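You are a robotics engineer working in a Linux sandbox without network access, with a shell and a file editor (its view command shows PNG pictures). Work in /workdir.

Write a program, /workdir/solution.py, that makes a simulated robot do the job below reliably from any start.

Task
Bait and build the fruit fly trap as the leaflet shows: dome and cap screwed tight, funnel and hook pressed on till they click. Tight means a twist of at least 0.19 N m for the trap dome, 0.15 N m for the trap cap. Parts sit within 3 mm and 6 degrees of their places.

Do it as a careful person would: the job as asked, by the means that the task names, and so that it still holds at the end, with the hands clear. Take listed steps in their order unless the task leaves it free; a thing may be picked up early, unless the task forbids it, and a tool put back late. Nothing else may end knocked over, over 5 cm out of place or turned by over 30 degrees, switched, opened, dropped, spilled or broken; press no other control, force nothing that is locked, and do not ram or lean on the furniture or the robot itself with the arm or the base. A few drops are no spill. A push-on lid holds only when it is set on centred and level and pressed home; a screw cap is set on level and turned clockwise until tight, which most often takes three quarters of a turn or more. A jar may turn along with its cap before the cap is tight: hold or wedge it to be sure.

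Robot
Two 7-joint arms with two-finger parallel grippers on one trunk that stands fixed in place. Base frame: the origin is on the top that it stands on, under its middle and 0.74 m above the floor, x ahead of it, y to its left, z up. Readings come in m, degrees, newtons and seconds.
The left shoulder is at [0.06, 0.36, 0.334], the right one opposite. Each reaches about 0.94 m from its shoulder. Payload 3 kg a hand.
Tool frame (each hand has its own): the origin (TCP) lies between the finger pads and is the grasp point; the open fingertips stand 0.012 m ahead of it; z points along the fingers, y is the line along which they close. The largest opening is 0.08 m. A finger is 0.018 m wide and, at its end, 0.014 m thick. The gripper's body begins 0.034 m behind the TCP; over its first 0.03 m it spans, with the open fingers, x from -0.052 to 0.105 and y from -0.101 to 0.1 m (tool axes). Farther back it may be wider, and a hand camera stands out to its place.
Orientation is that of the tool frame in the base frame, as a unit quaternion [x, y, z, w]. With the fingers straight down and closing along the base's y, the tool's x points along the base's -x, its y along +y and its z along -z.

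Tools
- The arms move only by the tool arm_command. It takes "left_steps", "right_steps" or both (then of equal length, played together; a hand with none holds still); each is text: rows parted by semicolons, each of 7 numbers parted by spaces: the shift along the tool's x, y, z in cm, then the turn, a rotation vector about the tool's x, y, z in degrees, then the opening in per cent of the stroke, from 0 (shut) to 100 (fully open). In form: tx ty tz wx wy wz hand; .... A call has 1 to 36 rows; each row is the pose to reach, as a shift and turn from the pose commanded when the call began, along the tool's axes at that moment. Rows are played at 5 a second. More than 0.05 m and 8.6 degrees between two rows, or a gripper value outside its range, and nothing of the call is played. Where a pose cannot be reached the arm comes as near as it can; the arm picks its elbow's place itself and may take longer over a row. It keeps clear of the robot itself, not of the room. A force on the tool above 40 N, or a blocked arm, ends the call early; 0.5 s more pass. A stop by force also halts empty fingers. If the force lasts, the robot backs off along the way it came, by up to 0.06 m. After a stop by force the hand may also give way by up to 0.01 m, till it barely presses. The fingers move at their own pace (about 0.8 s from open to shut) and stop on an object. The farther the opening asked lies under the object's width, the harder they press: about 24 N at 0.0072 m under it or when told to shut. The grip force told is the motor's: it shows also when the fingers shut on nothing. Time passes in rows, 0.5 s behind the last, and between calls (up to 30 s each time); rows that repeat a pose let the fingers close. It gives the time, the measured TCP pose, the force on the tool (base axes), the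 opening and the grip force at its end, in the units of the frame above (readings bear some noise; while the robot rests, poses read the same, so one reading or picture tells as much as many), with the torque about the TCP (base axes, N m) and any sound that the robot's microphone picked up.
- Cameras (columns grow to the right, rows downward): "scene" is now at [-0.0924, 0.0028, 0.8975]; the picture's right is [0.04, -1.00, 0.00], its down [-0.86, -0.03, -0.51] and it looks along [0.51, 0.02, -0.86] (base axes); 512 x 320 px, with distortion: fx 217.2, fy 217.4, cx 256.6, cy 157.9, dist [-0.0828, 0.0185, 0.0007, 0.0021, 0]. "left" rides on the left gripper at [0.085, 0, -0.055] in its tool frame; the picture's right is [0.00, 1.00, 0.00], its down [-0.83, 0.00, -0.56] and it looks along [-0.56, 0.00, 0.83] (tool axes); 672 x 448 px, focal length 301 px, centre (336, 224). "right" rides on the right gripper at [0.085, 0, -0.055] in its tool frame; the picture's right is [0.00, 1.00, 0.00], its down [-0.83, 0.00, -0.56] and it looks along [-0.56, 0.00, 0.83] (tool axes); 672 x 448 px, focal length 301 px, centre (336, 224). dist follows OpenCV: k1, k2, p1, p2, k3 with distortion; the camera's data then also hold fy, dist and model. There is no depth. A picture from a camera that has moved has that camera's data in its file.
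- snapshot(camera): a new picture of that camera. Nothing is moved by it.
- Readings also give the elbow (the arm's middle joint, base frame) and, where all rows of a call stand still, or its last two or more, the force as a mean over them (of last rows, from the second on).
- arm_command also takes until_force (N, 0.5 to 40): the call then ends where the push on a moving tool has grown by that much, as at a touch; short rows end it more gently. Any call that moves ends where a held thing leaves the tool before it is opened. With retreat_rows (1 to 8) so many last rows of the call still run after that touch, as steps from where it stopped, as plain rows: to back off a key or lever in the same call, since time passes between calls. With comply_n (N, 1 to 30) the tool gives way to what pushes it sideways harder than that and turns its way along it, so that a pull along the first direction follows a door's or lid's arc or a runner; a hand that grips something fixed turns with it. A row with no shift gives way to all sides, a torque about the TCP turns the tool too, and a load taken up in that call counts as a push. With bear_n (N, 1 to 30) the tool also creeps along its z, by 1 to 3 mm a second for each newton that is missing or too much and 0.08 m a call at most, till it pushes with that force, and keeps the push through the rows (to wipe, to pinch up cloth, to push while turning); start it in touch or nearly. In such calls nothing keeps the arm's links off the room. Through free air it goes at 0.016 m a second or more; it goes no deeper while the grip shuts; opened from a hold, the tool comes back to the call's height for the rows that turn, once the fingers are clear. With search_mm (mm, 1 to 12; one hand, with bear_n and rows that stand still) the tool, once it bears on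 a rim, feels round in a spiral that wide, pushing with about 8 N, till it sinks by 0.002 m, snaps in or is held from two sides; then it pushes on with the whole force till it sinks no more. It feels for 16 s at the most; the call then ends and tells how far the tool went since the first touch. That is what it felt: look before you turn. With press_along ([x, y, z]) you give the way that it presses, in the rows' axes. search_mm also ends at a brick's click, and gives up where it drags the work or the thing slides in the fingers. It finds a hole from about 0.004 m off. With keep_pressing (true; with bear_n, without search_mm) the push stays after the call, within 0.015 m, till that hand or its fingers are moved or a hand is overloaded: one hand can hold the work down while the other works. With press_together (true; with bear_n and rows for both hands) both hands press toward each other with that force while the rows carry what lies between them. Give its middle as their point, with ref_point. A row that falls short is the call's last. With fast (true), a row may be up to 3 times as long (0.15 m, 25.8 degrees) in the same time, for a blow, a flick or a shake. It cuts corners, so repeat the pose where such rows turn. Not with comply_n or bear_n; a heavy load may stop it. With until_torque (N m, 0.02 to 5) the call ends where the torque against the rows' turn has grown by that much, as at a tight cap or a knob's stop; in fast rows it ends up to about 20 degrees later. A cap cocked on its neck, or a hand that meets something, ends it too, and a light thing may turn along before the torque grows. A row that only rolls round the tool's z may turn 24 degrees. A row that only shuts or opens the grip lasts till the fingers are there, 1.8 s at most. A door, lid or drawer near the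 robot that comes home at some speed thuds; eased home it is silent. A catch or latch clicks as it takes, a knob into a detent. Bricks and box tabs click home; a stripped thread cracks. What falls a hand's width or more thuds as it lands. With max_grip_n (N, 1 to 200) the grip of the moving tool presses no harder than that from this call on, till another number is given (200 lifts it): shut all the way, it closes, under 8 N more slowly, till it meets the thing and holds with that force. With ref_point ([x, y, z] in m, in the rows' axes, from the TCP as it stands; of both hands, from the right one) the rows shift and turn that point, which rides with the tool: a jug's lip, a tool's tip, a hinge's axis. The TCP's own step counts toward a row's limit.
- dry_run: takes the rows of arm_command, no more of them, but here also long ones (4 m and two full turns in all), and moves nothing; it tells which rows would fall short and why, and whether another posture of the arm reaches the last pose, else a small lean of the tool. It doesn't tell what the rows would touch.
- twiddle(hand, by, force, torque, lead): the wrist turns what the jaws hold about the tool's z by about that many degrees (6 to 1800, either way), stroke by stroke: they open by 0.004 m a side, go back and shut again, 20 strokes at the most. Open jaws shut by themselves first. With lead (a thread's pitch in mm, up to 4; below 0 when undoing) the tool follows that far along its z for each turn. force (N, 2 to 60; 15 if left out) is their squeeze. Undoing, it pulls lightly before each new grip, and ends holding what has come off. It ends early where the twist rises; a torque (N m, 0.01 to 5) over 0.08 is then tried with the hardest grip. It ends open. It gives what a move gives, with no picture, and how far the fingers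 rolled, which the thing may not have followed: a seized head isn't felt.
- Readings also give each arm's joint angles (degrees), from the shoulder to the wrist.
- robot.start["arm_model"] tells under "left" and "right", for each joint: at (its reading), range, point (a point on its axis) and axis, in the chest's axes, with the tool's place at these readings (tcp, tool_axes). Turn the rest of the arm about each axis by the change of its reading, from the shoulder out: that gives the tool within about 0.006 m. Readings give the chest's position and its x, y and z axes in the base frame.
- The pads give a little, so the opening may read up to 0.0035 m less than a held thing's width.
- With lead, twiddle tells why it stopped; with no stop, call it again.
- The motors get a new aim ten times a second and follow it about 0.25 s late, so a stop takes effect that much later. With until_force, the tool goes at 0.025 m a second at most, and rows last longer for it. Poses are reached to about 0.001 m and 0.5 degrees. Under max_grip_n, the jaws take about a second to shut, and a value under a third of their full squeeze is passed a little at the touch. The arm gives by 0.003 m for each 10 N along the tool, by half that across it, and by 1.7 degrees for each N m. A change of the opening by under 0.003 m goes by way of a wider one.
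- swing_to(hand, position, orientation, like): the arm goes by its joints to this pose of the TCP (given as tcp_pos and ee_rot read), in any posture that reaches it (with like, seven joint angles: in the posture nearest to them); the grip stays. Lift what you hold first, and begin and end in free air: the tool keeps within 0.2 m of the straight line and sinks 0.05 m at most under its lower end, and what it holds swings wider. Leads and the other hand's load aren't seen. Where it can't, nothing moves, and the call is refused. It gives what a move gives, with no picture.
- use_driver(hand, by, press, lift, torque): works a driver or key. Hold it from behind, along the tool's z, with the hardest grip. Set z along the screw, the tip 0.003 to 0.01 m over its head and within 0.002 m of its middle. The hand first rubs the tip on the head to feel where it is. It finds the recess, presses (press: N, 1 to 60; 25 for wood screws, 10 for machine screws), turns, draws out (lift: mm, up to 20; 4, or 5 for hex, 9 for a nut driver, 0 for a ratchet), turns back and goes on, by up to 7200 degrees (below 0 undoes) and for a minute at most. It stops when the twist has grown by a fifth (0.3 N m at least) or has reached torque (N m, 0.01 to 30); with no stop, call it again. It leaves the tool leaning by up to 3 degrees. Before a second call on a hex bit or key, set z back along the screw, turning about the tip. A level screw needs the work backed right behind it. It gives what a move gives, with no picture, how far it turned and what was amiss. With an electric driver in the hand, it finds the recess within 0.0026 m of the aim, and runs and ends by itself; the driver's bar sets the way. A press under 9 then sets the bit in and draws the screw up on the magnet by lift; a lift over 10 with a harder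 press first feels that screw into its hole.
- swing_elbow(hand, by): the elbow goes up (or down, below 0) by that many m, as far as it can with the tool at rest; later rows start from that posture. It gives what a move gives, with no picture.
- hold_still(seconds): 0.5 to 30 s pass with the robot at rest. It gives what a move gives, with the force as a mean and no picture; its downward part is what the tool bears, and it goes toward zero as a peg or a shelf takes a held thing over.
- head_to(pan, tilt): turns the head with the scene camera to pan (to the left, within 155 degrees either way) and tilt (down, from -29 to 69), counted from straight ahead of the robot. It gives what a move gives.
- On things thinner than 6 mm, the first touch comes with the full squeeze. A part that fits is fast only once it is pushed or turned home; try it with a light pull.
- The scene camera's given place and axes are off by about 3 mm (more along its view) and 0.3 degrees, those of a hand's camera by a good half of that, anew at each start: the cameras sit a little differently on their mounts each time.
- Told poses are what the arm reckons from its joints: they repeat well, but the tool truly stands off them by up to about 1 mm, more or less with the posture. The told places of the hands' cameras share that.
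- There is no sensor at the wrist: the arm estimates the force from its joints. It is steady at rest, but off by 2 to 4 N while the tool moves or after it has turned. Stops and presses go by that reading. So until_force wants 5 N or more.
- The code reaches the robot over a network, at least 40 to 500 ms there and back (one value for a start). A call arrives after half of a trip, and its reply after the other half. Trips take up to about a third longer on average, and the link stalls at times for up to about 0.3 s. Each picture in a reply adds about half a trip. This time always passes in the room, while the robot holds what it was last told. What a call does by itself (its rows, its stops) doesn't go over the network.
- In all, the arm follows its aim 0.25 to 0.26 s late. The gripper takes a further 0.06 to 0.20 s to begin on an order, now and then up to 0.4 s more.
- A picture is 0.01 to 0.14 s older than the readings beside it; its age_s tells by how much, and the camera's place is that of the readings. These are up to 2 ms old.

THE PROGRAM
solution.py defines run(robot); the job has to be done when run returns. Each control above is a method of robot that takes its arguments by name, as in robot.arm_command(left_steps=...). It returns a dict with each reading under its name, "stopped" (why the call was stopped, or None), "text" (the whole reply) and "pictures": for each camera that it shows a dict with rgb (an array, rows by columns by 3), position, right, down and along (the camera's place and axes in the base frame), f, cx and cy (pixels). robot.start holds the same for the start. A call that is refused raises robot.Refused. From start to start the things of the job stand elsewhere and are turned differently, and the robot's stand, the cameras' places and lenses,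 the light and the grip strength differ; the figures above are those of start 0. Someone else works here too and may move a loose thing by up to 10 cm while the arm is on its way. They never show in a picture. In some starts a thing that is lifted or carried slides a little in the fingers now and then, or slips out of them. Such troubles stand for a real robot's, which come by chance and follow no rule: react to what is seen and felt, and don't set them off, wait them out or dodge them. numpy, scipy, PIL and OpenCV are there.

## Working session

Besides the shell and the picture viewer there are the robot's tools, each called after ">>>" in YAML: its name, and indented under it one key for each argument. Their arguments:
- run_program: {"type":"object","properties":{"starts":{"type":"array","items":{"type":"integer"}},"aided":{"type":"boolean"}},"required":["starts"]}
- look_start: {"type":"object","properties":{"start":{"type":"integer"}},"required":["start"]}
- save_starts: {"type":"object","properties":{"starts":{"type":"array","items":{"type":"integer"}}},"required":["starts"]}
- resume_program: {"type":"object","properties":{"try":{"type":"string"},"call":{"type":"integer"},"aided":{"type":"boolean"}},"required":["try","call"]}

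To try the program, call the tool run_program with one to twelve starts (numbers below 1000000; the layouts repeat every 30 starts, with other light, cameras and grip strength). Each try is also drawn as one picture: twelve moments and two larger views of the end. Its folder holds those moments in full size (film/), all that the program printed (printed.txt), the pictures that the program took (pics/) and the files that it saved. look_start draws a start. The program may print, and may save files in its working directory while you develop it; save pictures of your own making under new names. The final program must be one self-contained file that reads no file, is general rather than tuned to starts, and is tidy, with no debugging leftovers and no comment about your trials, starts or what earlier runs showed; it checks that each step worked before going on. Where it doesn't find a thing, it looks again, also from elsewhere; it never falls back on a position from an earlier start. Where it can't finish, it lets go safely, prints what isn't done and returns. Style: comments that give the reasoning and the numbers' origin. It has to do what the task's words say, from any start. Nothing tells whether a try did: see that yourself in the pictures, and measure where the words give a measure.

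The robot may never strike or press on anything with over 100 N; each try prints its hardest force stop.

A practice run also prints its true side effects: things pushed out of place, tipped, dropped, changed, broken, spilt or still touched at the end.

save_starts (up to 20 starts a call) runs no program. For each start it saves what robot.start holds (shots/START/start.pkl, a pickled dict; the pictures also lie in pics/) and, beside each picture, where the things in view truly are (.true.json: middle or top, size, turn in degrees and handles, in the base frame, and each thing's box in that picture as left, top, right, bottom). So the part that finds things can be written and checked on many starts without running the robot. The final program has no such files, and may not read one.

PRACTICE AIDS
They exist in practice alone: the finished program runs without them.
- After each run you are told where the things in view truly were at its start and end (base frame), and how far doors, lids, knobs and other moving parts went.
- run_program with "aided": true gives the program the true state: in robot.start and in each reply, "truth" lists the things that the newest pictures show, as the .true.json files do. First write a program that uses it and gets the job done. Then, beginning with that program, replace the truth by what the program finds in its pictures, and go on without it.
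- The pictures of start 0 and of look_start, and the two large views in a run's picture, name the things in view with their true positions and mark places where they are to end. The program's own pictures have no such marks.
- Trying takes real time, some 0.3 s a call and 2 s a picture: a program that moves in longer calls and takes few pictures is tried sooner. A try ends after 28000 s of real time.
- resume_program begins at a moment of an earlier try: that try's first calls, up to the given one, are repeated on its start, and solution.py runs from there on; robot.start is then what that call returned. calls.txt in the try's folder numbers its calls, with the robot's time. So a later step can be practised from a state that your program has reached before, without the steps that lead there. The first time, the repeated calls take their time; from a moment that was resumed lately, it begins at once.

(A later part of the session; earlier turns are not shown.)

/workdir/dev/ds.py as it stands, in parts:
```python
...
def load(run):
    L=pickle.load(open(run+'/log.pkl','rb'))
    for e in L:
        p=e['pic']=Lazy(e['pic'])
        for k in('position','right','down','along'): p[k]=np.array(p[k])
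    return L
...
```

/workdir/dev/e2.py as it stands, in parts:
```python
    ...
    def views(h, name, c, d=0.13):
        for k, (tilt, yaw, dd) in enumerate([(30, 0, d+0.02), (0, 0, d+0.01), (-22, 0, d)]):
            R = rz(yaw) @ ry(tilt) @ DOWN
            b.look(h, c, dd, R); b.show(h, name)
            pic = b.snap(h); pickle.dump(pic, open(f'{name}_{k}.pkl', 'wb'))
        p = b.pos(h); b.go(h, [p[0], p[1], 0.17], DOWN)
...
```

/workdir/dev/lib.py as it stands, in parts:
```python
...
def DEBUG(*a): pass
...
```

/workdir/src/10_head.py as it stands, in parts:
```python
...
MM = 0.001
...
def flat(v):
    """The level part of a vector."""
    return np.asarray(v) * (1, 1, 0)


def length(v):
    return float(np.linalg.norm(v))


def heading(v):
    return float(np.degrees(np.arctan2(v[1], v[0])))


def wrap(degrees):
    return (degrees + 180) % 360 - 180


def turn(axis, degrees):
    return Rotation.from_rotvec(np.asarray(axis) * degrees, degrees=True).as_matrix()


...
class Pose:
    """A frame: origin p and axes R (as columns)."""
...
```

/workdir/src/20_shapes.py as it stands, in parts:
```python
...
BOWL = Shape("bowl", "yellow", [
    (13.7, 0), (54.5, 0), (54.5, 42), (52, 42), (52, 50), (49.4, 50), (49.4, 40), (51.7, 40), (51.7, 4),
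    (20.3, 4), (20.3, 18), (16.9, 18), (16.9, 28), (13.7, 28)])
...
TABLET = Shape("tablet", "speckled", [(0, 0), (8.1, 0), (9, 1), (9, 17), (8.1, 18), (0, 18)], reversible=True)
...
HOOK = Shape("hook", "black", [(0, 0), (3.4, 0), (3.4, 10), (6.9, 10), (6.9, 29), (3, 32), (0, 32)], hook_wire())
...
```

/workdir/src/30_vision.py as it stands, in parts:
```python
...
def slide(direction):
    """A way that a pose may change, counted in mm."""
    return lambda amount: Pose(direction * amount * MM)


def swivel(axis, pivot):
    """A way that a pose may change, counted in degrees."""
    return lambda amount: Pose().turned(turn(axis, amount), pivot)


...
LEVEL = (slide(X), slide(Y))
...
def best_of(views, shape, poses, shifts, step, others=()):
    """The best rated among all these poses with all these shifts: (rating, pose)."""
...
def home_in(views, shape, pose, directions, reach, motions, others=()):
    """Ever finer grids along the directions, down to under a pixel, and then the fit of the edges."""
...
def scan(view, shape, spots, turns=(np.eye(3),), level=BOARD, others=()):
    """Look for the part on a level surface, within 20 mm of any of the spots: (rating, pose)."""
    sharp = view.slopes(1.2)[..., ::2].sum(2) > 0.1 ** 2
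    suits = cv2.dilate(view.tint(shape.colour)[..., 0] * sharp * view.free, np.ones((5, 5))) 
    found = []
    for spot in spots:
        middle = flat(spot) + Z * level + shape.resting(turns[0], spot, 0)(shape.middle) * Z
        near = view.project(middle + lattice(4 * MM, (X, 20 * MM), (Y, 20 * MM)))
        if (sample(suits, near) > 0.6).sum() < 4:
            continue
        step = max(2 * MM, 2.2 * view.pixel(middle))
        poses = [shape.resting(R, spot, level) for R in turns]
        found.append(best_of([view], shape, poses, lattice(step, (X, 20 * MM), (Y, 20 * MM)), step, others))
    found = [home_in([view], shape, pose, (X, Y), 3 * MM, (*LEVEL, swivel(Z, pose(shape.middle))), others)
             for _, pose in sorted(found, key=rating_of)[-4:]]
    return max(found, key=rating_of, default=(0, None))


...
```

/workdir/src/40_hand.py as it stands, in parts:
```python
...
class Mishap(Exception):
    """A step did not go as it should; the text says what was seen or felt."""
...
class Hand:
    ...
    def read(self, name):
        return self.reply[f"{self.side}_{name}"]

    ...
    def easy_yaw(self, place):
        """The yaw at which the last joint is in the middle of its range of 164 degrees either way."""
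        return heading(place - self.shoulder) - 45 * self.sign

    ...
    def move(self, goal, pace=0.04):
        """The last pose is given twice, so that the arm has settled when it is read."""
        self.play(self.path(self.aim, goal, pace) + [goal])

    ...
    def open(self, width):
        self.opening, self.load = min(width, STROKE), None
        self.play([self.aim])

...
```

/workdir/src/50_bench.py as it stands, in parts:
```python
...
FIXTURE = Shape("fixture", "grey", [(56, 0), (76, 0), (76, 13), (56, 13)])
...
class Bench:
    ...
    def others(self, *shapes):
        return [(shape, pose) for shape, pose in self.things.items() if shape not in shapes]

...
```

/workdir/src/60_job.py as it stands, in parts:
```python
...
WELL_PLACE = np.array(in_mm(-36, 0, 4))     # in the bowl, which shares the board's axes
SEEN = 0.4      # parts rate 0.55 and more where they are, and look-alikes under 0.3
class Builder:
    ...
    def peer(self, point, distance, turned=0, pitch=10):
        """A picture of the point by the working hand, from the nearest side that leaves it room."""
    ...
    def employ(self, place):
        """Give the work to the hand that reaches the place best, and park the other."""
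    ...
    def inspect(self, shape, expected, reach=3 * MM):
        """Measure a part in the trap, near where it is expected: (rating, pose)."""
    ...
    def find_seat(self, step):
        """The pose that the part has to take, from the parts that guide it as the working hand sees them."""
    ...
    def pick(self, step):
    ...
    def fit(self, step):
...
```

```bash
cd /workdir && cat src/60_job.py dev/debug.py dev/mk.sh dev/dbg.sh dev/see.py dev/lib.py
```

```text
# ----------------------------------------------------------------- the job

@dataclass(frozen=True)
class Step:
    """One picture of the leaflet. Lengths in m; heights in the trap count from the bowl's foot."""
    shape: Shape
    guides: tuple           # the parts whose axis it has to meet
    mouth: float            # where its foot meets their rim
    seat: float             # where its foot belongs
    release: float          # where its foot is when the way down ends
    grip: float             # the pads' middle over its foot, when it stands
    width: float            # its width there
    waist: tuple            # the same two for taking it when it does not stand
    spare: float = 20 * MM  # how much wider the fingers open to let go of it in the trap
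    pitch: float = 0        # the tool's slant, in degrees
    squeeze: float = 22     # N; at this the pads slip at about 0.5 N m, which spares the threads
    clicks: bool = False
    thread: float = 0       # how far it sinks in a turn
    torque: float = 0       # N m that the task calls tight


def in_mm(*values):
    return tuple(v * MM for v in values)


STEPS = (
    # Opened any wider, the fingers would touch the bowl's rim.
    Step(FUNNEL, (BOWL,), *in_mm(28, 18, 18, 11, 40.4), in_mm(8, 40.4), spare=6 * MM, clicks=True),
    # The well is so near the wall that the fingers have to slant in and may barely open.
    Step(TABLET, (BOWL,), *in_mm(10, 4, 7.5, 18.5, 18), in_mm(11, 18), spare=2.6 * MM, pitch=20, squeeze=14),
    Step(DOME, (BOWL,), *in_mm(50, 42, 45, 76, 37.8), in_mm(77, 37.8), thread=4 * MM, torque=0.19),
    Step(BASKET, (DOME,), *in_mm(130, 92, 93, 49, 29.2), in_mm(26, 28.8)),
    # It is let go when the fingertips are 2 mm over the basket, and slides down the rest.
    Step(STICK, (BASKET,), *in_mm(142, 96, 111, 41, 21), in_mm(32, 21)),
    Step(CAP, (DOME, BASKET), *in_mm(132, 120, 124.4, 16, 44.6), in_mm(14, 44.6), thread=3.5 * MM, torque=0.15),
    # By the top of its bow, which then lies in the grooves of the pads.
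    Step(HOOK, (CAP,), *in_mm(158, 148, 148, 76, 5), in_mm(23, 13.8), clicks=True),
)
WELL_PLACE = np.array(in_mm(-36, 0, 4))     # in the bowl, which shares the board's axes
SEEN = 0.4      # parts rate 0.55 and more where they are, and look-alikes under 0.3


class Builder:
    def __init__(self, robot):
        self.hands = [Hand(robot, "left"), Hand(robot, "right")]
        self.hand = None        # the one at work; the other is parked
        self.bench = None
        self.trap_view = None   # the working hand's last picture of the trap, while nothing has touched it
        self.homes = {}         # where the slim parts stood in their holders
        self.done = []

    # Looking

    def survey(self):
        """Both hands look down on the table in front of the robot, till the bowl is found."""
        for hand in self.hands:     # first up, since a hand may start right over the leaflet
            hand.move(Pose((*hand.aim.p[:2], 0.35), hand.aim.R))
            hand.move(Pose((0.42, 0.24 * hand.sign, 0.35), attitude(0)))
        for y, z, pitch in ((0.24, 0.26, 20), (0.18, 0.33, 10), (0.4, 0.33, 25)):
            views = []
            for hand in self.hands:
                hand.move(Pose((0.4, y * hand.sign, z), attitude(0, pitch)))
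                views.append(hand.look())
            table = lattice(0.04, (X, 0.2), (Y, 0.6)) + 0.38 * X
            rating, bowl = max((scan(view, BOWL, table) for view in views), key=rating_of)
            if rating > SEEN:
                break
        else:
            raise Mishap("the bowl is nowhere to be seen")
        self.bench = Bench(Pose(bowl.p))
        for step in STEPS:
            spots = self.bench.spots(0.04, -0.02)
            rating, pose = max((self.standing(view, step.shape, spots) for view in views), key=rating_of)
            if rating > SEEN:
                self.bench.things[step.shape] = pose

    def standing(self, view, shape, spots):
        """The best match for the part standing upright near any of the spots."""
        if shape is HOOK:       # it hangs in its holder with its peg 2 mm over the board
            return scan(view, shape, spots, [turn(Z, yaw) for yaw in range(0, 360, 24)], BOARD + 2 * MM)
        return scan(view, shape, spots)

    def peer(self, point, distance, turned=0, pitch=10):
        """A picture of the point by the working hand, from the nearest side that leaves it room."""
        hand = self.hand
        yaw = hand.easy_yaw(point) + turned
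        for extra in (0, 0.04, 0.08, 0.14):
            for more in (0, 25, -25, 50, -50, 80, -80):
                pose = hand.vantage(point, distance + extra, yaw + more, pitch)
                if self.fits(pose, hand.gap) > 12 * MM:
                    self.bench.travel(hand, pose)
                    return hand.look()
        raise Mishap("there is no room to look from")

    def fits(self, tool, opening, *ignored):
        """The room round the working hand in that pose; below zero if its arm cannot take the pose."""
        hand = self.hand
        if abs(hand.twist(tool)) > 145 or hand.strain(tool(-0.2 * Z)) > 0.16:
            return -1
        return self.bench.room(tool(hand_points(opening)), *ignored)

    def employ(self, place):
        """Give the work to the hand that reaches the place best, and park the other."""
        best = min(self.hands, key=lambda hand: hand.strain(place) + 0.05 * (hand is not self.hand))
        if best is not self.hand:
            self.park(next(hand for hand in self.hands if hand is not best))
            self.hand, self.trap_view = best, None
        if not best.calibrated:
            self.calibrate()

    def park(self, hand):
        self.bench.travel(hand, Pose((0.38, 0.68 * hand.sign, 0.34), attitude(0)))

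    def calibrate(self):
        """Three pictures round the bowl give the camera's true place, the bowl's, and its well's side."""
        bench, views, poses = self.bench, [], []
        for turned in (-90, 0, 90):
            view = self.peer(bench.things[BOWL](BOWL.middle), 0.17, turned * self.hand.sign, 0)
            rating, pose = home_in(view, BOWL, bench.things[BOWL], (X, Y, Z), 8 * MM, (*LEVEL, slide(Z)),
                                   bench.others(BOWL, FIXTURE))
            views.append(view)
            poses.append(pose)
        self.hand.mount, bowl = calibrate(views, BOWL, poses, bench.others(BOWL, FIXTURE))
        self.hand.calibrated, self.trap_view = True, views[-1]
        bench.things[BOWL] = bench.things[FIXTURE] = bowl
        if TABLET not in self.done:
            bench.frame = Pose(flat(bowl.p), well_side(views, bowl))

    def inspect(self, shape, expected, reach=3 * MM):
        """Measure a part in the trap, near where it is expected: (rating, pose)."""
        if self.trap_view is None:
            top = max(self.bench.things[part](part.corners)[:, 2].max() for part in (BOWL, *self.done))
            point = flat(self.bench.things[BOWL].p) + Z * max(top - 0.01, expected(shape.middle)[2])
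            self.trap_view = self.peer(point, 0.16, 45 * self.hand.sign)
        motions = (*LEVEL, swivel(X, expected.p), swivel(Y, expected.p))
        return home_in(self.trap_view, shape, expected, (X, Y), reach, motions, self.bench.others(shape, FIXTURE))

    def find_seat(self, step):
        """The pose that the part has to take, from the parts that guide it as the working hand sees them."""
        places = []
        for guide in step.guides:
            rating, pose = self.inspect(guide, self.bench.things[guide])
            DEBUG("guide", guide, rating, pose)
            if rating < 0.2 or pose.tilt > 4:
                self.trap_view = None
                raise Mishap(f"the {guide.name} is not seen in its place")
            places.append(pose(Z * (BOARD + step.mouth - pose.p[2])))
        seat = Pose(flat(np.mean(places, 0)) + Z * (BOARD + step.seat), self.bench.frame.R)
        return seat @ Pose(flat(WELL_PLACE)) if step.shape is TABLET else seat

    # Taking a part

    def plan_grasp(self, step, pose):
        """The tool's pose and opening for a standing part: the roomiest that needs little turning."""
        if step.shape is HOOK:
            yaws = heading(pose.R[:, 0]) + np.array([0, 180])
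        else:
            yaws = np.arange(-180, 180, 15)
        options = []
        for yaw in yaws:
            R = attitude(yaw, step.pitch)
            tool = Pose(pose(Z * step.grip) - R @ (Z * PAD + X * 6.5 * MM * bool(step.pitch)), R)
            for spare in (30 * MM, 12 * MM):
                opening = step.width + spare
                room = min(self.fits(tool + Z * up, opening, step.shape, HOLDERS.get(step.shape)) for up in (0, 0.025))
                if room > 4 * MM:
                    merit = min(room, 15 * MM) + spare / 5 - abs(wrap(yaw)) * 0.04 * MM
                    options.append((merit, tool, opening))
        return max(options, key=rating_of)[1:] if options else None

    def pick(self, step):
        shape, hand, bench = step.shape, self.hand, self.bench
        pose = bench.things[shape]
        for _ in range(8):
            plan = self.plan_grasp(step, pose)
            if not plan:
                raise Mishap("no grasp")
            tool, opening = plan
            hand.open(opening)
            clear = pose(shape.corners)[:, 2].max() + 22 * MM - tool.p[2]
            bench.travel(hand, tool + Z * (clear + 0.03))
            view = hand.look()
            rating, now = self.standing(view, shape, [pose.p])
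            if rating < SEEN:
                rating, now = self.standing(view, shape, pose.p + lattice(0.04, (X, 0.12), (Y, 0.12)))
            DEBUG("over", shape, rating, now)
            if rating < SEEN:
                raise Mishap("lost")
            shift = now.p - pose.p
            pose = bench.things[shape] = now
            if length(shift) > 2 * MM:
                continue
            tool, opening = self.plan_grasp(step, pose)
            hand.move_exactly(tool + Z * clear)
            touched = hand.feel(-Z * clear, 9)
            view = hand.look()
            others = [(HOLDERS[shape], Pose(flat(pose.p) + Z * BOARD))] if shape in HOLDERS else []
            rating, now = home_in(view, shape, pose, (X, Y), 4 * MM, LEVEL, others)
            DEBUG("at", shape, rating, now, touched)
            if touched or rating < 0.25 or length(now.p - pose.p) > 2 * MM:
                hand.move(tool + Z * (clear + 0.03), 0.01)
                continue
            hand.close(step.squeeze)
            if abs(hand.gap - step.width + MM) > 3 * MM:
                hand.open(opening)
                hand.move(tool + Z * (clear + 0.03), 0.01)
                continue
            hand.load, hand.hold = shape, view.tool.inverse() @ now
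            hand.hold.p[1] = 0
            bench.things.pop(shape)
            bench.things.update(others)
            hand.move(hand.aim + Z * 0.02, 0.007)
            return
        raise Mishap("cannot take")

    def check_hold(self):
        """See how the part sits in the fingers now. They fix it along y; it can slide and pivot between them."""
        hand, shape = self.hand, self.hand.load
        view = hand.look()
        expected, pads = view.tool @ hand.hold, view.tool(Z * PAD)
        x, y, z = view.tool.R.T
        rating, pose = home_in(view, shape, expected, (X, Y), MM, LEVEL)
        tilts = [expected.turned(turn(y, degrees), pads) for degrees in range(-24, 25, 4)]
        rough = best_of(view, shape, tilts, lattice(1.2 * MM, (x, 7 * MM), (z, 12 * MM)), 1.2 * MM)[1]
        slid = home_in(view, shape, rough, (x, y, z), MM, (slide(x), slide(y), slide(z), swivel(y, pads)))
        DEBUG("held", shape, rating, pose, (pose.p - expected.p) / MM, slid[0], (slid[1].p - expected.p) / MM, slid[1].tilt)
        if slid[0] > rating + (0.15 if shape is TABLET else 0.06):
            rating, pose = slid
        elif shape is TABLET:
            pose = expected
        hand.hold = view.tool.inverse() @ pose

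    # Putting it in

    def tool_for(self, step, seat):
        """The tool's pose that brings the held part upright to its seat."""
        hand = self.hand
        if step.shape is HOOK:      # its bow in line with the bowl's lugs, as the leaflet draws it
            return seat @ hand.hold.inverse()
        if step.shape is TABLET:
            yaw = heading(seat.R[:, 0])
        else:       # as it is held, if the wrist can then still turn a quarter clockwise
            easy = hand.easy_yaw(seat.p)
            yaw = easy + np.clip(wrap(heading(hand.aim.R[:, 1]) - 90 - easy), -40 if step.thread else -130, 130)
        R = attitude(yaw, step.pitch)
        if step.shape is not TABLET:
            R = turn_onto(R @ hand.hold.axis, Z) @ R
        return Pose(seat.p - R @ hand.hold.p, R)

    def foot(self):
        return self.hand.pose(self.hand.hold.p)[2] - BOARD

    def insert(self, step, seat):
        """Lower the part past the rim. If it lands on the rim, lift it and try round about; dragging it
        there could tip the trap, which only stands in its fixture."""
        hand = self.hand
        above = max(step.mouth, BOWL.height, 54 * MM) + 14 * MM - step.seat
        self.bench.travel(hand, self.tool_for(step, seat) + Z * above)
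        self.check_hold()
        self.trap_view = None
        entry = self.tool_for(step, seat) + Z * (step.mouth + 3 * MM - step.seat)
        hand.move_exactly(self.tool_for(step, seat) + Z * above)
        if hand.feel(entry.p - hand.aim.p, 9):
            raise Mishap("it meets something over its place")
        for offset in [np.zeros(3), *ring(1.2 * MM, 0, 6), *ring(2.4 * MM, 0, 8)]:
            hand.move_exactly(entry + offset, 0.008)
            touched = hand.feel(Z * (step.release - self.foot()))
            DEBUG("down", touched, self.foot() / MM, hand.heard("snap"))
            if hand.heard("snap") or self.foot() < max(step.mouth - 4 * MM, step.release + MM):
                return
            hand.move(hand.aim + Z * 3 * MM)
        raise Mishap("it does not go in")

    def press(self, step):
        """Push till the click is heard; about 5 N do it."""
        hand = self.hand
        clicked = hand.heard("snap")
        for force in (12, 20, 30):
            hand.feel(Z * (step.seat - force * 0.4 * MM - self.foot()), force)
            DEBUG("press", self.foot() / MM, hand.heard("snap"))
            if clicked or hand.heard("snap"):
                return
        raise Mishap("no click was heard")

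    def screw(self, step, seat):
        """Turn clockwise, stroke by stroke, till the part holds the torque that the task asks for.

        The torque reading has an unknown offset that changes whenever the arm moves. Opening the fingers
        does not move it, so the drop in the reading then is the torque that the part was holding.
        """
        hand = self.hand
        start = Pose(flat(seat.p) + Z * (BOARD + step.release + step.grip + PAD),
                     attitude(heading(hand.aim.R[:, 1]) - 90))
        full = 360 * (step.release - step.seat) / step.thread
        turned, proofs = 0, 0
        while turned < full + 500:
            stroke = 90 if turned < full - 80 else 25 if proofs or turned < full + 40 else 60
            sink = step.thread * (min(turned + stroke, full) - min(turned, full)) / 360
            shares = np.linspace(0, 1, 13 if stroke > 25 else 7)[1:]
            poses = [hand.aim.turned(turn(Z, -stroke * s), seat.p) + -Z * sink * s for s in shares]
            hand.play(poses, **({} if turned else {"bear_n": 4}))      # the push starts the thread
            turned += stroke
            held = hand.torque()
            force = hand.read("wrist_force")
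            hand.open(step.width + 14 * MM)
            held -= hand.torque()
            DEBUG("screw", turned, held, np.subtract(force, hand.read("wrist_force")))
            proofs += held > step.torque + 0.05     # the margin is the noise of that difference
            if proofs == 2:
                return held
            hand.move(start + -Z * step.thread * min(turned, full) / 360)
            hand.close(step.squeeze)
        raise Mishap("it does not get tight")

    def let_go(self, step):
        hand = self.hand
        hand.open(step.width + step.spare)
        hand.move(hand.aim @ Pose(-Z * 0.045), 0.008)

    def verify(self, step, seat):
        shape, hand = step.shape, self.hand
        self.bench.things[shape] = seat
        hand.move(hand.aim + Z * 0.02)
        hand.open(STROKE)
        turned = wrap(heading(seat.R[:, 0]) - hand.easy_yaw(seat.p))
        view = self.trap_view = self.peer(seat(Z * min(shape.height, 0.06)), 0.16, turned, 25 if shape is TABLET else 0)
        motions = (*LEVEL, slide(Z), swivel(X, seat(shape.middle)), swivel(Y, seat(shape.middle)))
        rating, pose = home_in(view, shape, seat, (X, Y, Z), 6 * MM, motions, self.bench.others(shape, FIXTURE))
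        DEBUG("verify", shape, rating, pose, (pose.p - seat.p) / MM, pose.tilt)

    def fit(self, step):
        self.employ(self.bench.things[step.shape].p)
        seat = self.find_seat(step)
        self.pick(step)
        self.insert(step, seat)
        if step.clicks:
            self.press(step)
        if step.thread:
            self.screw(step, seat)
        self.let_go(step)
        self.verify(step, seat)
        self.done.append(step.shape)

    def build(self):
        self.survey()
        for hand in self.hands:
            self.employ(self.bench.things[BOWL].p - hand.sign * Y * 0.3 * 0 + (hand.shoulder + X * 0.5 - self.bench.things[BOWL].p))
        for step in STEPS:
            self.fit(step)
        self.park(self.hand)


def well_side(views, bowl):
    """The bowl's axes, from where on its floor the ring of the well shows."""
    def support(yaw):
        pose = bowl @ Pose(R=turn(Z, yaw)) @ Pose(WELL_PLACE)
        drawn = [(view, view.draw(WELL, pose, [(BOWL, bowl)])) for view in views]
        return np.concatenate([edginess(view.contrast(view.project(d.points), d.normals, 1.2))
                               for view, d in drawn if len(d.points)] + [np.zeros(10)]).mean()

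    yaw = max(range(0, 360, 3), key=support)
    yaw = max(yaw + np.arange(-2, 2.1, 0.4), key=support)
    DEBUG("well", yaw, support(yaw))
    return turn(Z, yaw)


def run(robot):
    Builder(robot).build()


# ---- development only
import sys as _sys, traceback as _tb
np.set_printoptions(precision=1, suppress=True, linewidth=200)
_NAMES = dict(bowl='trap bowl', funnel='entry funnel', tablet='yeast tablet', dome='trap dome', basket='lure basket', stick='lure stick', cap='trap cap', hook='hanging hook')
_S = dict(t=0, truth={}, n=0, views=[], log=None)
class _Spy:
    def __init__(s, r): s._r = r; s.start = r.start; s.Refused = r.Refused
    def __getattr__(s, k):
        def call(**kw):
            r = getattr(s._r, k)(**kw); _S['n'] += 1; _S['t'] = r.get('t', _S['t'])
            for t in r.get('truth', []): _S['truth'][t['name']] = dict(t, n=_S['n'])
            ex = [l[:160] for l in r['text'].split('head pan')[-1].split('\n')[1:] if 'as was asked' not in l and 'stops so far' not in l and l != 'heard: snap']
            if ex and k != 'snapshot': DEBUG('  !', ex)
            return r
        return call
def DEBUG(*a):
    out = []; sh = None
    for v in a:
        if isinstance(v, Shape): sh = v; out.append(v.name)
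        elif isinstance(v, Pose):
            out.append(str(v.p / MM) + ('' if v.tilt < 1 else ' tilt %.0f' % v.tilt)); t = sh and _S['truth'].get(_NAMES.get(sh.name))
            if t: out.append('ERR' + str((v(sh.middle) - t['centre']) / MM) + (' ttilt %s' % t['tilt'] if t['tilt'] else ''))
        elif isinstance(v, (float, np.floating)): out.append('%.2f' % v)
        else: out.append(str(v))
    print(_S['n'], 'v%d' % (len(_S['views']) - 1), '%.0fs' % _S['t'], *out, file=_S['log'], flush=True)
_look = Hand.look
def _logged_look(self):
    v = _look(self)
    _S['views'].append(dict(hand=self.side, png=cv2.imencode('.png', v.rgb.astype(np.uint8))[1], tool=(v.tool.p, v.tool.R), mount=(self.mount.p, self.mount.R), gap=self.gap, truth=dict(_S['truth']), n=_S['n']))
    return v
Hand.look = _logged_look
_run = run
def run(robot):
    import pickle, builtins
    _S['log'] = open('debug.txt', 'w')
    def both(*a, **k):
        if 'file' in k: builtins.print(*a, **k)
        else: DEBUG('PRINT', *a)
    globals()['print'] = both
    try: _run(_Spy(robot))
    except Exception: _tb.print_exc(file=_S['log']); builtins.print('CRASH', _tb.format_exc()[-200:])
    finally: pickle.dump(_S['views'], open('views.pkl', 'wb')); _S['log'].close()
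cd /workdir; cat src/*.py "$@" dev/debug.py > solution.py; python -m py_compile solution.py
for d in $(ls -d /workdir/runs/$(ls /workdir/runs | tail -1 | cut -c1-3)_*); do echo == $(basename $d); grep -E "${1:-.}" $d/debug.txt | grep -vE "^ +(File|~|\^)" | cut -c1-${2:-190}; done
from lib import *
ims=[]
for a in sys.argv[2:]:
    v=vload(sys.argv[1],int(a)); im=(255*(v.rgb[::-1,::-1]/255)**.8).astype(np.uint8).copy(); cv2.putText(im,a,(5,25),0,.8,(255,255,0),2); ims.append(im)
n=len(ims); grid(ims,min(n,3 if n!=4 else 2),'/tmp/a.png',1 if n<3 else .75)
import sys,glob,time,os; sys.path.insert(0,'/workdir/dev')
from ds import *
for f in sorted(glob.glob('/workdir/src/[1-8]*.py')): exec(compile(open(f).read(),f,'exec'))
np.set_printoptions(precision=2,suppress=True,linewidth=170)
def tool_of(e): 
    h=e['hand']; rd=e['read']; return Pose(rd[h+'_tcp_pos'],Rotation.from_quat(rd[h+'_ee_rot']).as_matrix())
def cam_of(p):
    return Pose(p['position'],Rotation.from_matrix(np.array([p['right'],p['down'],p['along']]).T).as_matrix())
def view_of(e,mount=MOUNT,src='tcp'):
    T=tool_of(e) if src=='tcp' else cam_of(e['pic'])@MOUNT.inverse()
    return View(e['pic'],T,mount,e['read'][e['hand']+'_finger_gap'])
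def overlay(v,items,sc=3,pad=12,gam=0.65,size=None,others=()):
    ds=[v.draw(s,p,others) for s,p in items]; px=np.vstack([v.project(p(s.corners)) for s,p in items])
    c=(px.min(0)+px.max(0))/2; r=(px.max(0)-px.min(0)).max()/2+pad
    if size: sc=size/(2*r)
    n=size or int(2*r*sc)
    A=np.array([[sc,0,n/2-sc*c[0]+(sc-1)/2],[0,sc,n/2-sc*c[1]+(sc-1)/2]])
    im=cv2.warpAffine((255*(v.rgb/255.)**gam).astype(np.uint8),A,(n,n),flags=cv2.INTER_CUBIC)
    for d in ds:
        for q,o in zip(v.project(d.points),d.outline):
            q=(q-c)*sc+n/2; cv2.circle(im,(int(q[0]),int(q[1])),1,(255,0,255) if o else (0,255,255),-1)
    return im[::-1,::-1].copy()
SH=dict(bowl=BOWL,funnel=FUNNEL,tablet=TABLET,dome=DOME,basket=BASKET,stick=STICK,cap=CAP,hook=HOOK)
def mounts(r,L):
    f=r+'/mounts.pkl'
    if not os.path.exists(f):
        M={}
        for h in('left','right'):
            E=[e for e in L if e['tag']=='calib' and e['hand']==h]; V=[view_of(e) for e in E]; P=[]
            for v in V:
                p=Pose((.345,.04,.008))
                p=home_in([v],BOWL,p,(X,Y,Z),.006,(*LEVEL,slide(Z)))[1]
                P.append(p)
            m,b=calibrate(V,BOWL,P); m,b=calibrate(V,BOWL,[refine([v],BOWL,b) for v in V]); M[h]=(m.p,m.R)
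        pickle.dump(M,open(f,'wb'))
    return {h:Pose(*m) for h,m in pickle.load(open(f,'rb')).items()}
def true_pose(e,n):
    t=e['truth'][n]; return Pose((*t['centre'][:2],t['foot_top_z'][0]),turn(Z,t['yaw']+180))
def DEBUG(*a): pass
_V={}
def rundir(r): return sorted(glob.glob('/workdir/runs/*'+r))[-1]
def vload(r,i):
    d=rundir(r)
    if d not in _V: _V[d]=pickle.load(open(d+'/views.pkl','rb'))
    e=_V[d][i]; v=View(dict(rgb=cv2.imdecode(e['png'],1),f=301.2,cx=336,cy=224),Pose(*e['tool']),Pose(*e['mount']),e['gap']); v.truth=e['truth']; v.hand=e['hand']; return v
```

View /workdir/start0/pics/000_scene.png

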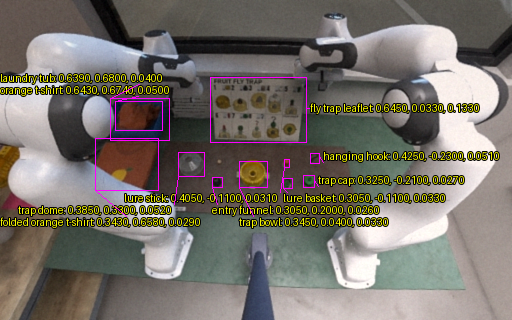

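```bash
cd /workdir && ls runs | tail -30 && cat runs/017_start7/debug.txt | cut -c1-170 && cat dev/ds.py
```

```text
002_start0
003_start9
004_start0
005_start0
006_start0
007_start0
008_start0
009_start0
010_start1
010_start2
010_start3
010_start4
010_start5
010_start6
011_start1
012_start2
012_start3
012_start4
012_start5
012_start6
012_start7
012_start8
012_start9
013_start7
014_start2
015_start3
016_start1
017_start7
16 v4 49s well 1.20 0.66
25 v7 72s well -1.60 0.62
25 v7 72s guide bowl 0.77 [345.1  40.3   8. ] ERR[0.  0.3 0. ]
28 v8 78s over funnel 0.72 [304.5 200.4   8. ] ERR[-0.5  0.4 -0. ]
31 v9 80s over funnel 0.65 [304.5 200.    8. ] ERR[-0.5 -0.   0. ]
34 v10 86s at funnel 0.56 [304.3 200.2   8. ] ERR[-0.7  0.2  0. ] False
38 v11 94s held funnel 0.71 [345.5  40.8  76.6] ERR[ 0.5  0.8 -1.4] [0.4 0.7 0. ] 0.65 [0.2 0.4 0.3] 0.16
43 v11 102s down False 18.20 False
44 v11 104s press 17.10 True
50 v12 112s verify funnel 0.33 [344.9  40.4  26.8] tilt 1 ERR[-0.6  0.5  0.8] [-0.1  0.2  0.8] 1.33
50 v12 112s guide bowl 0.80 [344.8  40.6   8. ] ERR[-0.2  0.6 -0. ]
53 v13 117s over tablet 0.71 [404.4 200.2   8. ] ERR[-0.6  0.2  0. ]
56 v14 120s over tablet 0.72 [404.5 200.3   8. ] ERR[-0.5  0.3  0. ]
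62 v15 127s at tablet 0.64 [404.2 200.6   8. ] ERR[-0.8  0.6  0. ] False
66 v16 134s held tablet 0.30 [309.6  41.1  76.4] ERR[-1.4  0.1  0.4] [ 0.2 -0.   0. ] 0.36 [ 2.2 -0.6 -0.6] 22.41
77 v16 150s down False 7.51 False
83 v17 157s verify tablet 0.37 [311.4  40.3   3.9] tilt 1 ERR[ 1.4 -0.9 -8.1] [ 2.6 -1.3 -8.1] 1.01
88 v18 169s guide bowl 0.54 [346.5  41.1   8. ] ERR[ 1.5  0.2 -0. ]
91 v19 173s over dome 0.58 [385.8 330.3   8. ] ERR[ 0.8  0.3 -0.1]
95 v20 179s at dome 0.48 [385.6 330.7   8. ] ERR[ 0.6  0.7 -0.1] False
99 v21 188s held dome 0.39 [345.9  40.8  75.6] ERR[ 1.2 -0.  -0.5] [ 0.1 -0.2  0. ] 0.38 [ 0.3 -0.2  0. ] 0.24
107 v21 197s down False 45.10 False
111 v21 204s screw 90 0.07 [ 0.  -0.2  2.1]
117 v21 216s screw 180 -0.06 [-1.1 -2.4  1.4]
123 v21 229s screw 270 0.43 [-2.  -1.9  2.5]
129 v21 240s screw 295 0.55 [ 0.3 -3.4  0. ]
135 v22 247s verify dome 0.59 [346.   41.   50.5] ERR[1.  0.  0.4] [-0.5 -0.2  0.5] 0.10
135 v22 247s guide dome 0.60 [346.3  41.   50. ] ERR[ 1.3  0.1 -0.1]
138 v23 251s over basket 0.67 [ 305.7 -110.2    8. ] ERR[ 0.7 -0.2  0. ]
144 v24 258s at basket 0.76 [ 305.3 -110.     8. ] ERR[0.3 0.  0. ] False
148 v25 266s held basket 0.81 [346.1  40.9 151.8] ERR[-0.1  0.  -0.2] [0.1 0.  0. ] 0.80 [ 0.8  0.2 -0.7] 0.44
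155 v25 277s down False 93.50 False
161 v26 284s verify basket 0.60 [348.9  41.1  99.3] tilt 2 ERR[ 2.1 -0.1 -0.7] [ 2.6  0.  -0.7] 2.04
161 v26 284s guide basket 0.60 [348.4  41.1 100. ] tilt 2 ERR[ 1.6 -0.1  0. ]
164 v27 289s over stick 0.50 [ 405.9 -109.9    8. ] ERR[ 0.9  0.1 -0.5]
170 v28 296s at stick 0.57 [ 405.3 -109.3    8. ] ERR[ 0.3  0.7 -0.5] False
174 v29 304s held stick 0.41 [345.3  41.4 162.9] ERR[0.2 0.5 0.4] ttilt 1 [-0.1  0.1  0. ] 0.56 [  9.2  -2.  -10.7] 16.76
181 v29 314s down True 127.05 False
187 v30 322s verify stick 0.77 [347.7  39.3 105.2] tilt 2 ERR[ 1.8 -0.4  0.7] [ 0.9 -1.3  1.2] 2.31
187 v30 322s guide dome 0.67 [346.2  40.8  50. ] ERR[ 1.6 -0.1 -0.1]
187 v30 322s guide basket 0.55 [347.3  41.2 100. ] tilt 1 ERR[ 1.8 -0.1  0. ]
190 v31 326s over cap 0.73 [ 325.8 -209.9    8. ] ERR[0.8 0.1 0. ]
196 v32 335s at cap 0.47 [ 324.8 -209.6    8. ] ERR[-0.2  0.4  0. ] False
201 v33 344s held cap 0.54 [346.1  40.6 153.9] ERR[ 0.1  0.6 -0.1] [0.1 0.1 0. ] 0.68 [ 1.3  0.1 -0.7] 0.12
211 v33 356s down False 124.95 False
215 v33 364s screw 90 0.08 [-2.2 -2.5  5.5]
221 v33 376s screw 180 0.08 [ 0.4 -1.5  0.8]
227 v33 388s screw 270 0.21 [-0.4 -1.8  3.7]
233 v33 400s screw 360 0.21 [-2.2 -2.7  2.3]
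239 v34 409s verify cap 0.79 [346.4  40.8 128.9] ERR[ 1.3 -0.1 -0.1] [-0.4  0.   0.9] 0.42
243 v35 419s guide cap 0.79 [345.3  41.2 128. ] ERR[ 0.3  0.2 -1. ]
246 v36 425s over hook 0.83 [ 425.4 -228.8   10. ] ERR[ 0.4  1.2 -0.3]
251 v37 432s at hook 0.79 [ 425.2 -229.3   10. ] ERR[ 0.2  0.7 -0.3] False
256 v38 442s held hook 0.67 [344.2  40.9 180.7] ERR[ 0.1  0.6 -0.5] [-0.3 -0.5  0. ] 0.71 [-0.8 -0.5  0. ] 1.44
265 v38 453s down False 148.51 True
266 v38 455s press 148.71 False
273 v39 467s verify hook 0.59 [346.2  40.9 156. ] ERR[ 0.8 -0.1 -1.2] [ 1.  -0.4  0. ] 0.58
import pickle, glob, numpy as np, cv2
class Lazy(dict):
    def __missing__(s,k): return cv2.imdecode(s['png'],1)
def load(run):
    L=pickle.load(open(run+'/log.pkl','rb'))
    for e in L:
        p=e['pic']=Lazy(e['pic'])
        for k in('position','right','down','along'): p[k]=np.array(p[k])
    return L
RUNS=['runs/011_start1']+['runs/012_start%d'%i for i in range(2,10)]
def grid(ims,cols,out,sc=1):
    ims=[cv2.resize(np.ascontiguousarray(i),None,fx=sc,fy=sc,interpolation=cv2.INTER_AREA if sc<1 else cv2.INTER_CUBIC) for i in ims]
    while len(ims)%cols: ims.append(ims[0]*0)
    cv2.imwrite(out,np.vstack([np.hstack(ims[i:i+cols]) for i in range(0,len(ims),cols)])[:,:,::-1])
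```

```bash
cd /workdir && python - <<'E'
import re
s=open('src/60_job.py').read()
def sub(a,b,n=1):
    global s
    assert s.count(a)>=1,a
    s=s.replace(a,b)
sub("home_in(view, ","home_in([view], ")
sub("best_of(view, ","best_of([view], ")
sub("SEEN = 0.4      # parts rate 0.55 and more where they are, and look-alikes under 0.3","SEEN = 0.48     # parts rate 0.55 and more where they are, and look-alikes about 0.3")
sub("self.trap_view = None   # the working hand's last picture","self.trap_views = None  # the working hand's last pictures")
s=re.sub(r"self\.trap_view\b","self.trap_views",s)
sub("True, views[-1]","True, views")
a=s.index("    def inspect("); b=s.index("    def find_seat(")
s=s[:a]+'''    def inspect(self, shape, expected, reach=3 * MM):
        """Measure a part in the trap from two sides, near where it is expected: (rating, pose)."""
        if self.trap_views is None:
            top = max(self.bench.things[part](part.corners)[:, 2].max() for part in (shape, *self.done))
            point = flat(self.bench.things[BOWL].p) + Z * (top - 0.02)
            self.trap_views = [self.peer(point, 0.16, turned * self.hand.sign) for turned in (45, 125)]
        middle = expected(shape.middle)
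        motions = (*LEVEL, slide(Z), swivel(X, middle), swivel(Y, middle), swivel(Z, middle))
        return home_in(self.trap_views, shape, expected, (X, Y, Z), reach, motions, self.bench.others(shape, FIXTURE))

'''+s[b:]
sub("        return seat @ Pose(flat(WELL_PLACE)) if step.shape is TABLET else seat\n","""        if step.shape is HOOK:      # its bow in line with the bowl's lugs, as the leaflet draws it
            return seat @ Pose(R=turn(Z, 90))
        return seat @ Pose(flat(WELL_PLACE)) if step.shape is TABLET else seat
""")
sub("yaws = heading(pose.R[:, 0]) + np.array([0, 180])","yaws = [heading(pose.R[:, 0]) + 90 + 90 * self.hand.sign]")
sub("""            stroke = 90 if turned < full - 80 else 25 if proofs or turned < full + 40 else 60""","""            stroke = 95 if turned < full else 25 if proofs else 50""")
sub("proofs += held > step.torque + 0.05     # the margin is the noise of that difference","proofs += turned > full and held > step.torque + 0.07     # the margin is the noise of that difference")
a=s.index("        turned = wrap(heading(seat.R[:, 0]) - hand.easy_yaw(seat.p))"); b=s.index("    def fit(")
s=s[:a]+'''        rating, pose = self.inspect(shape, seat, 6 * MM)
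        below = self.inspect(step.guides[0], self.bench.things[step.guides[0]])[1].p - self.bench.things[step.guides[0]].p
        DEBUG("verify", shape, rating, pose, (pose.p - seat.p) / MM, (pose.p - seat.p - below) / MM, pose.tilt)

'''+s[b:]
sub("""        for hand in self.hands:
            self.employ(self.bench.things[BOWL].p - hand.sign * Y * 0.3 * 0 + (hand.shoulder + X * 0.5 - self.bench.things[BOWL].p))
""","")
sub("""            if rating < SEEN:
                raise Mishap("lost")
            shift = now.p - pose.p
            pose = bench.things[shape] = now
""","""            if rating < SEEN:
                raise Mishap("lost")
            shift = now.p - pose.p
            pose = bench.things[shape] = now
            if length(shift) > 10 * MM:
                DEBUG("MOVED", shift / MM)
                return False
""")
sub("""            hand.move(hand.aim + Z * 0.02, 0.007)
            return
""","""            hand.move(hand.aim + Z * 0.02, 0.007)
            return True
""")
sub("""        self.employ(self.bench.things[step.shape].p)
        seat = self.find_seat(step)
        self.pick(step)
""","""        for _ in range(5):
            self.employ(self.bench.things[step.shape].p)
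            seat = self.find_seat(step)
            if self.pick(step):
                break
""")
open('src/60_job.py','w').write(s)
E
sh dev/mk.sh; python - <<'E'
import pickle
v=pickle.load(open('/workdir/runs/017_start7/views.pkl','rb'))
print(v[-1]['truth']['hanging hook']); print(v[-1]['truth']['trap cap']); print(list(v[-1]['truth']))
E
```

```text
{'name': 'hanging hook', 'centre': [0.345, 0.041, 0.198], 'size': [0.041, 0.014, 0.083], 'yaw': -1.0, 'tilt': 0, 'foot_top_z': [0.156, 0.24], 'n': 273}
{'name': 'trap cap', 'centre': [0.345, 0.041, 0.148], 'size': [0.045, 0.045, 0.038], 'yaw': -91.0, 'tilt': 0, 'foot_top_z': [0.129, 0.167], 'n': 273}
['lure basket', 'lure stick', 'entry funnel', 'trap dome', 'trap cap', 'hanging hook', 'fly trap leaflet', 'trap bowl', 'fly trap board', 'yeast tablet', 'folded orange t-shirt', 'orange t-shirt', 'laundry tub']
```

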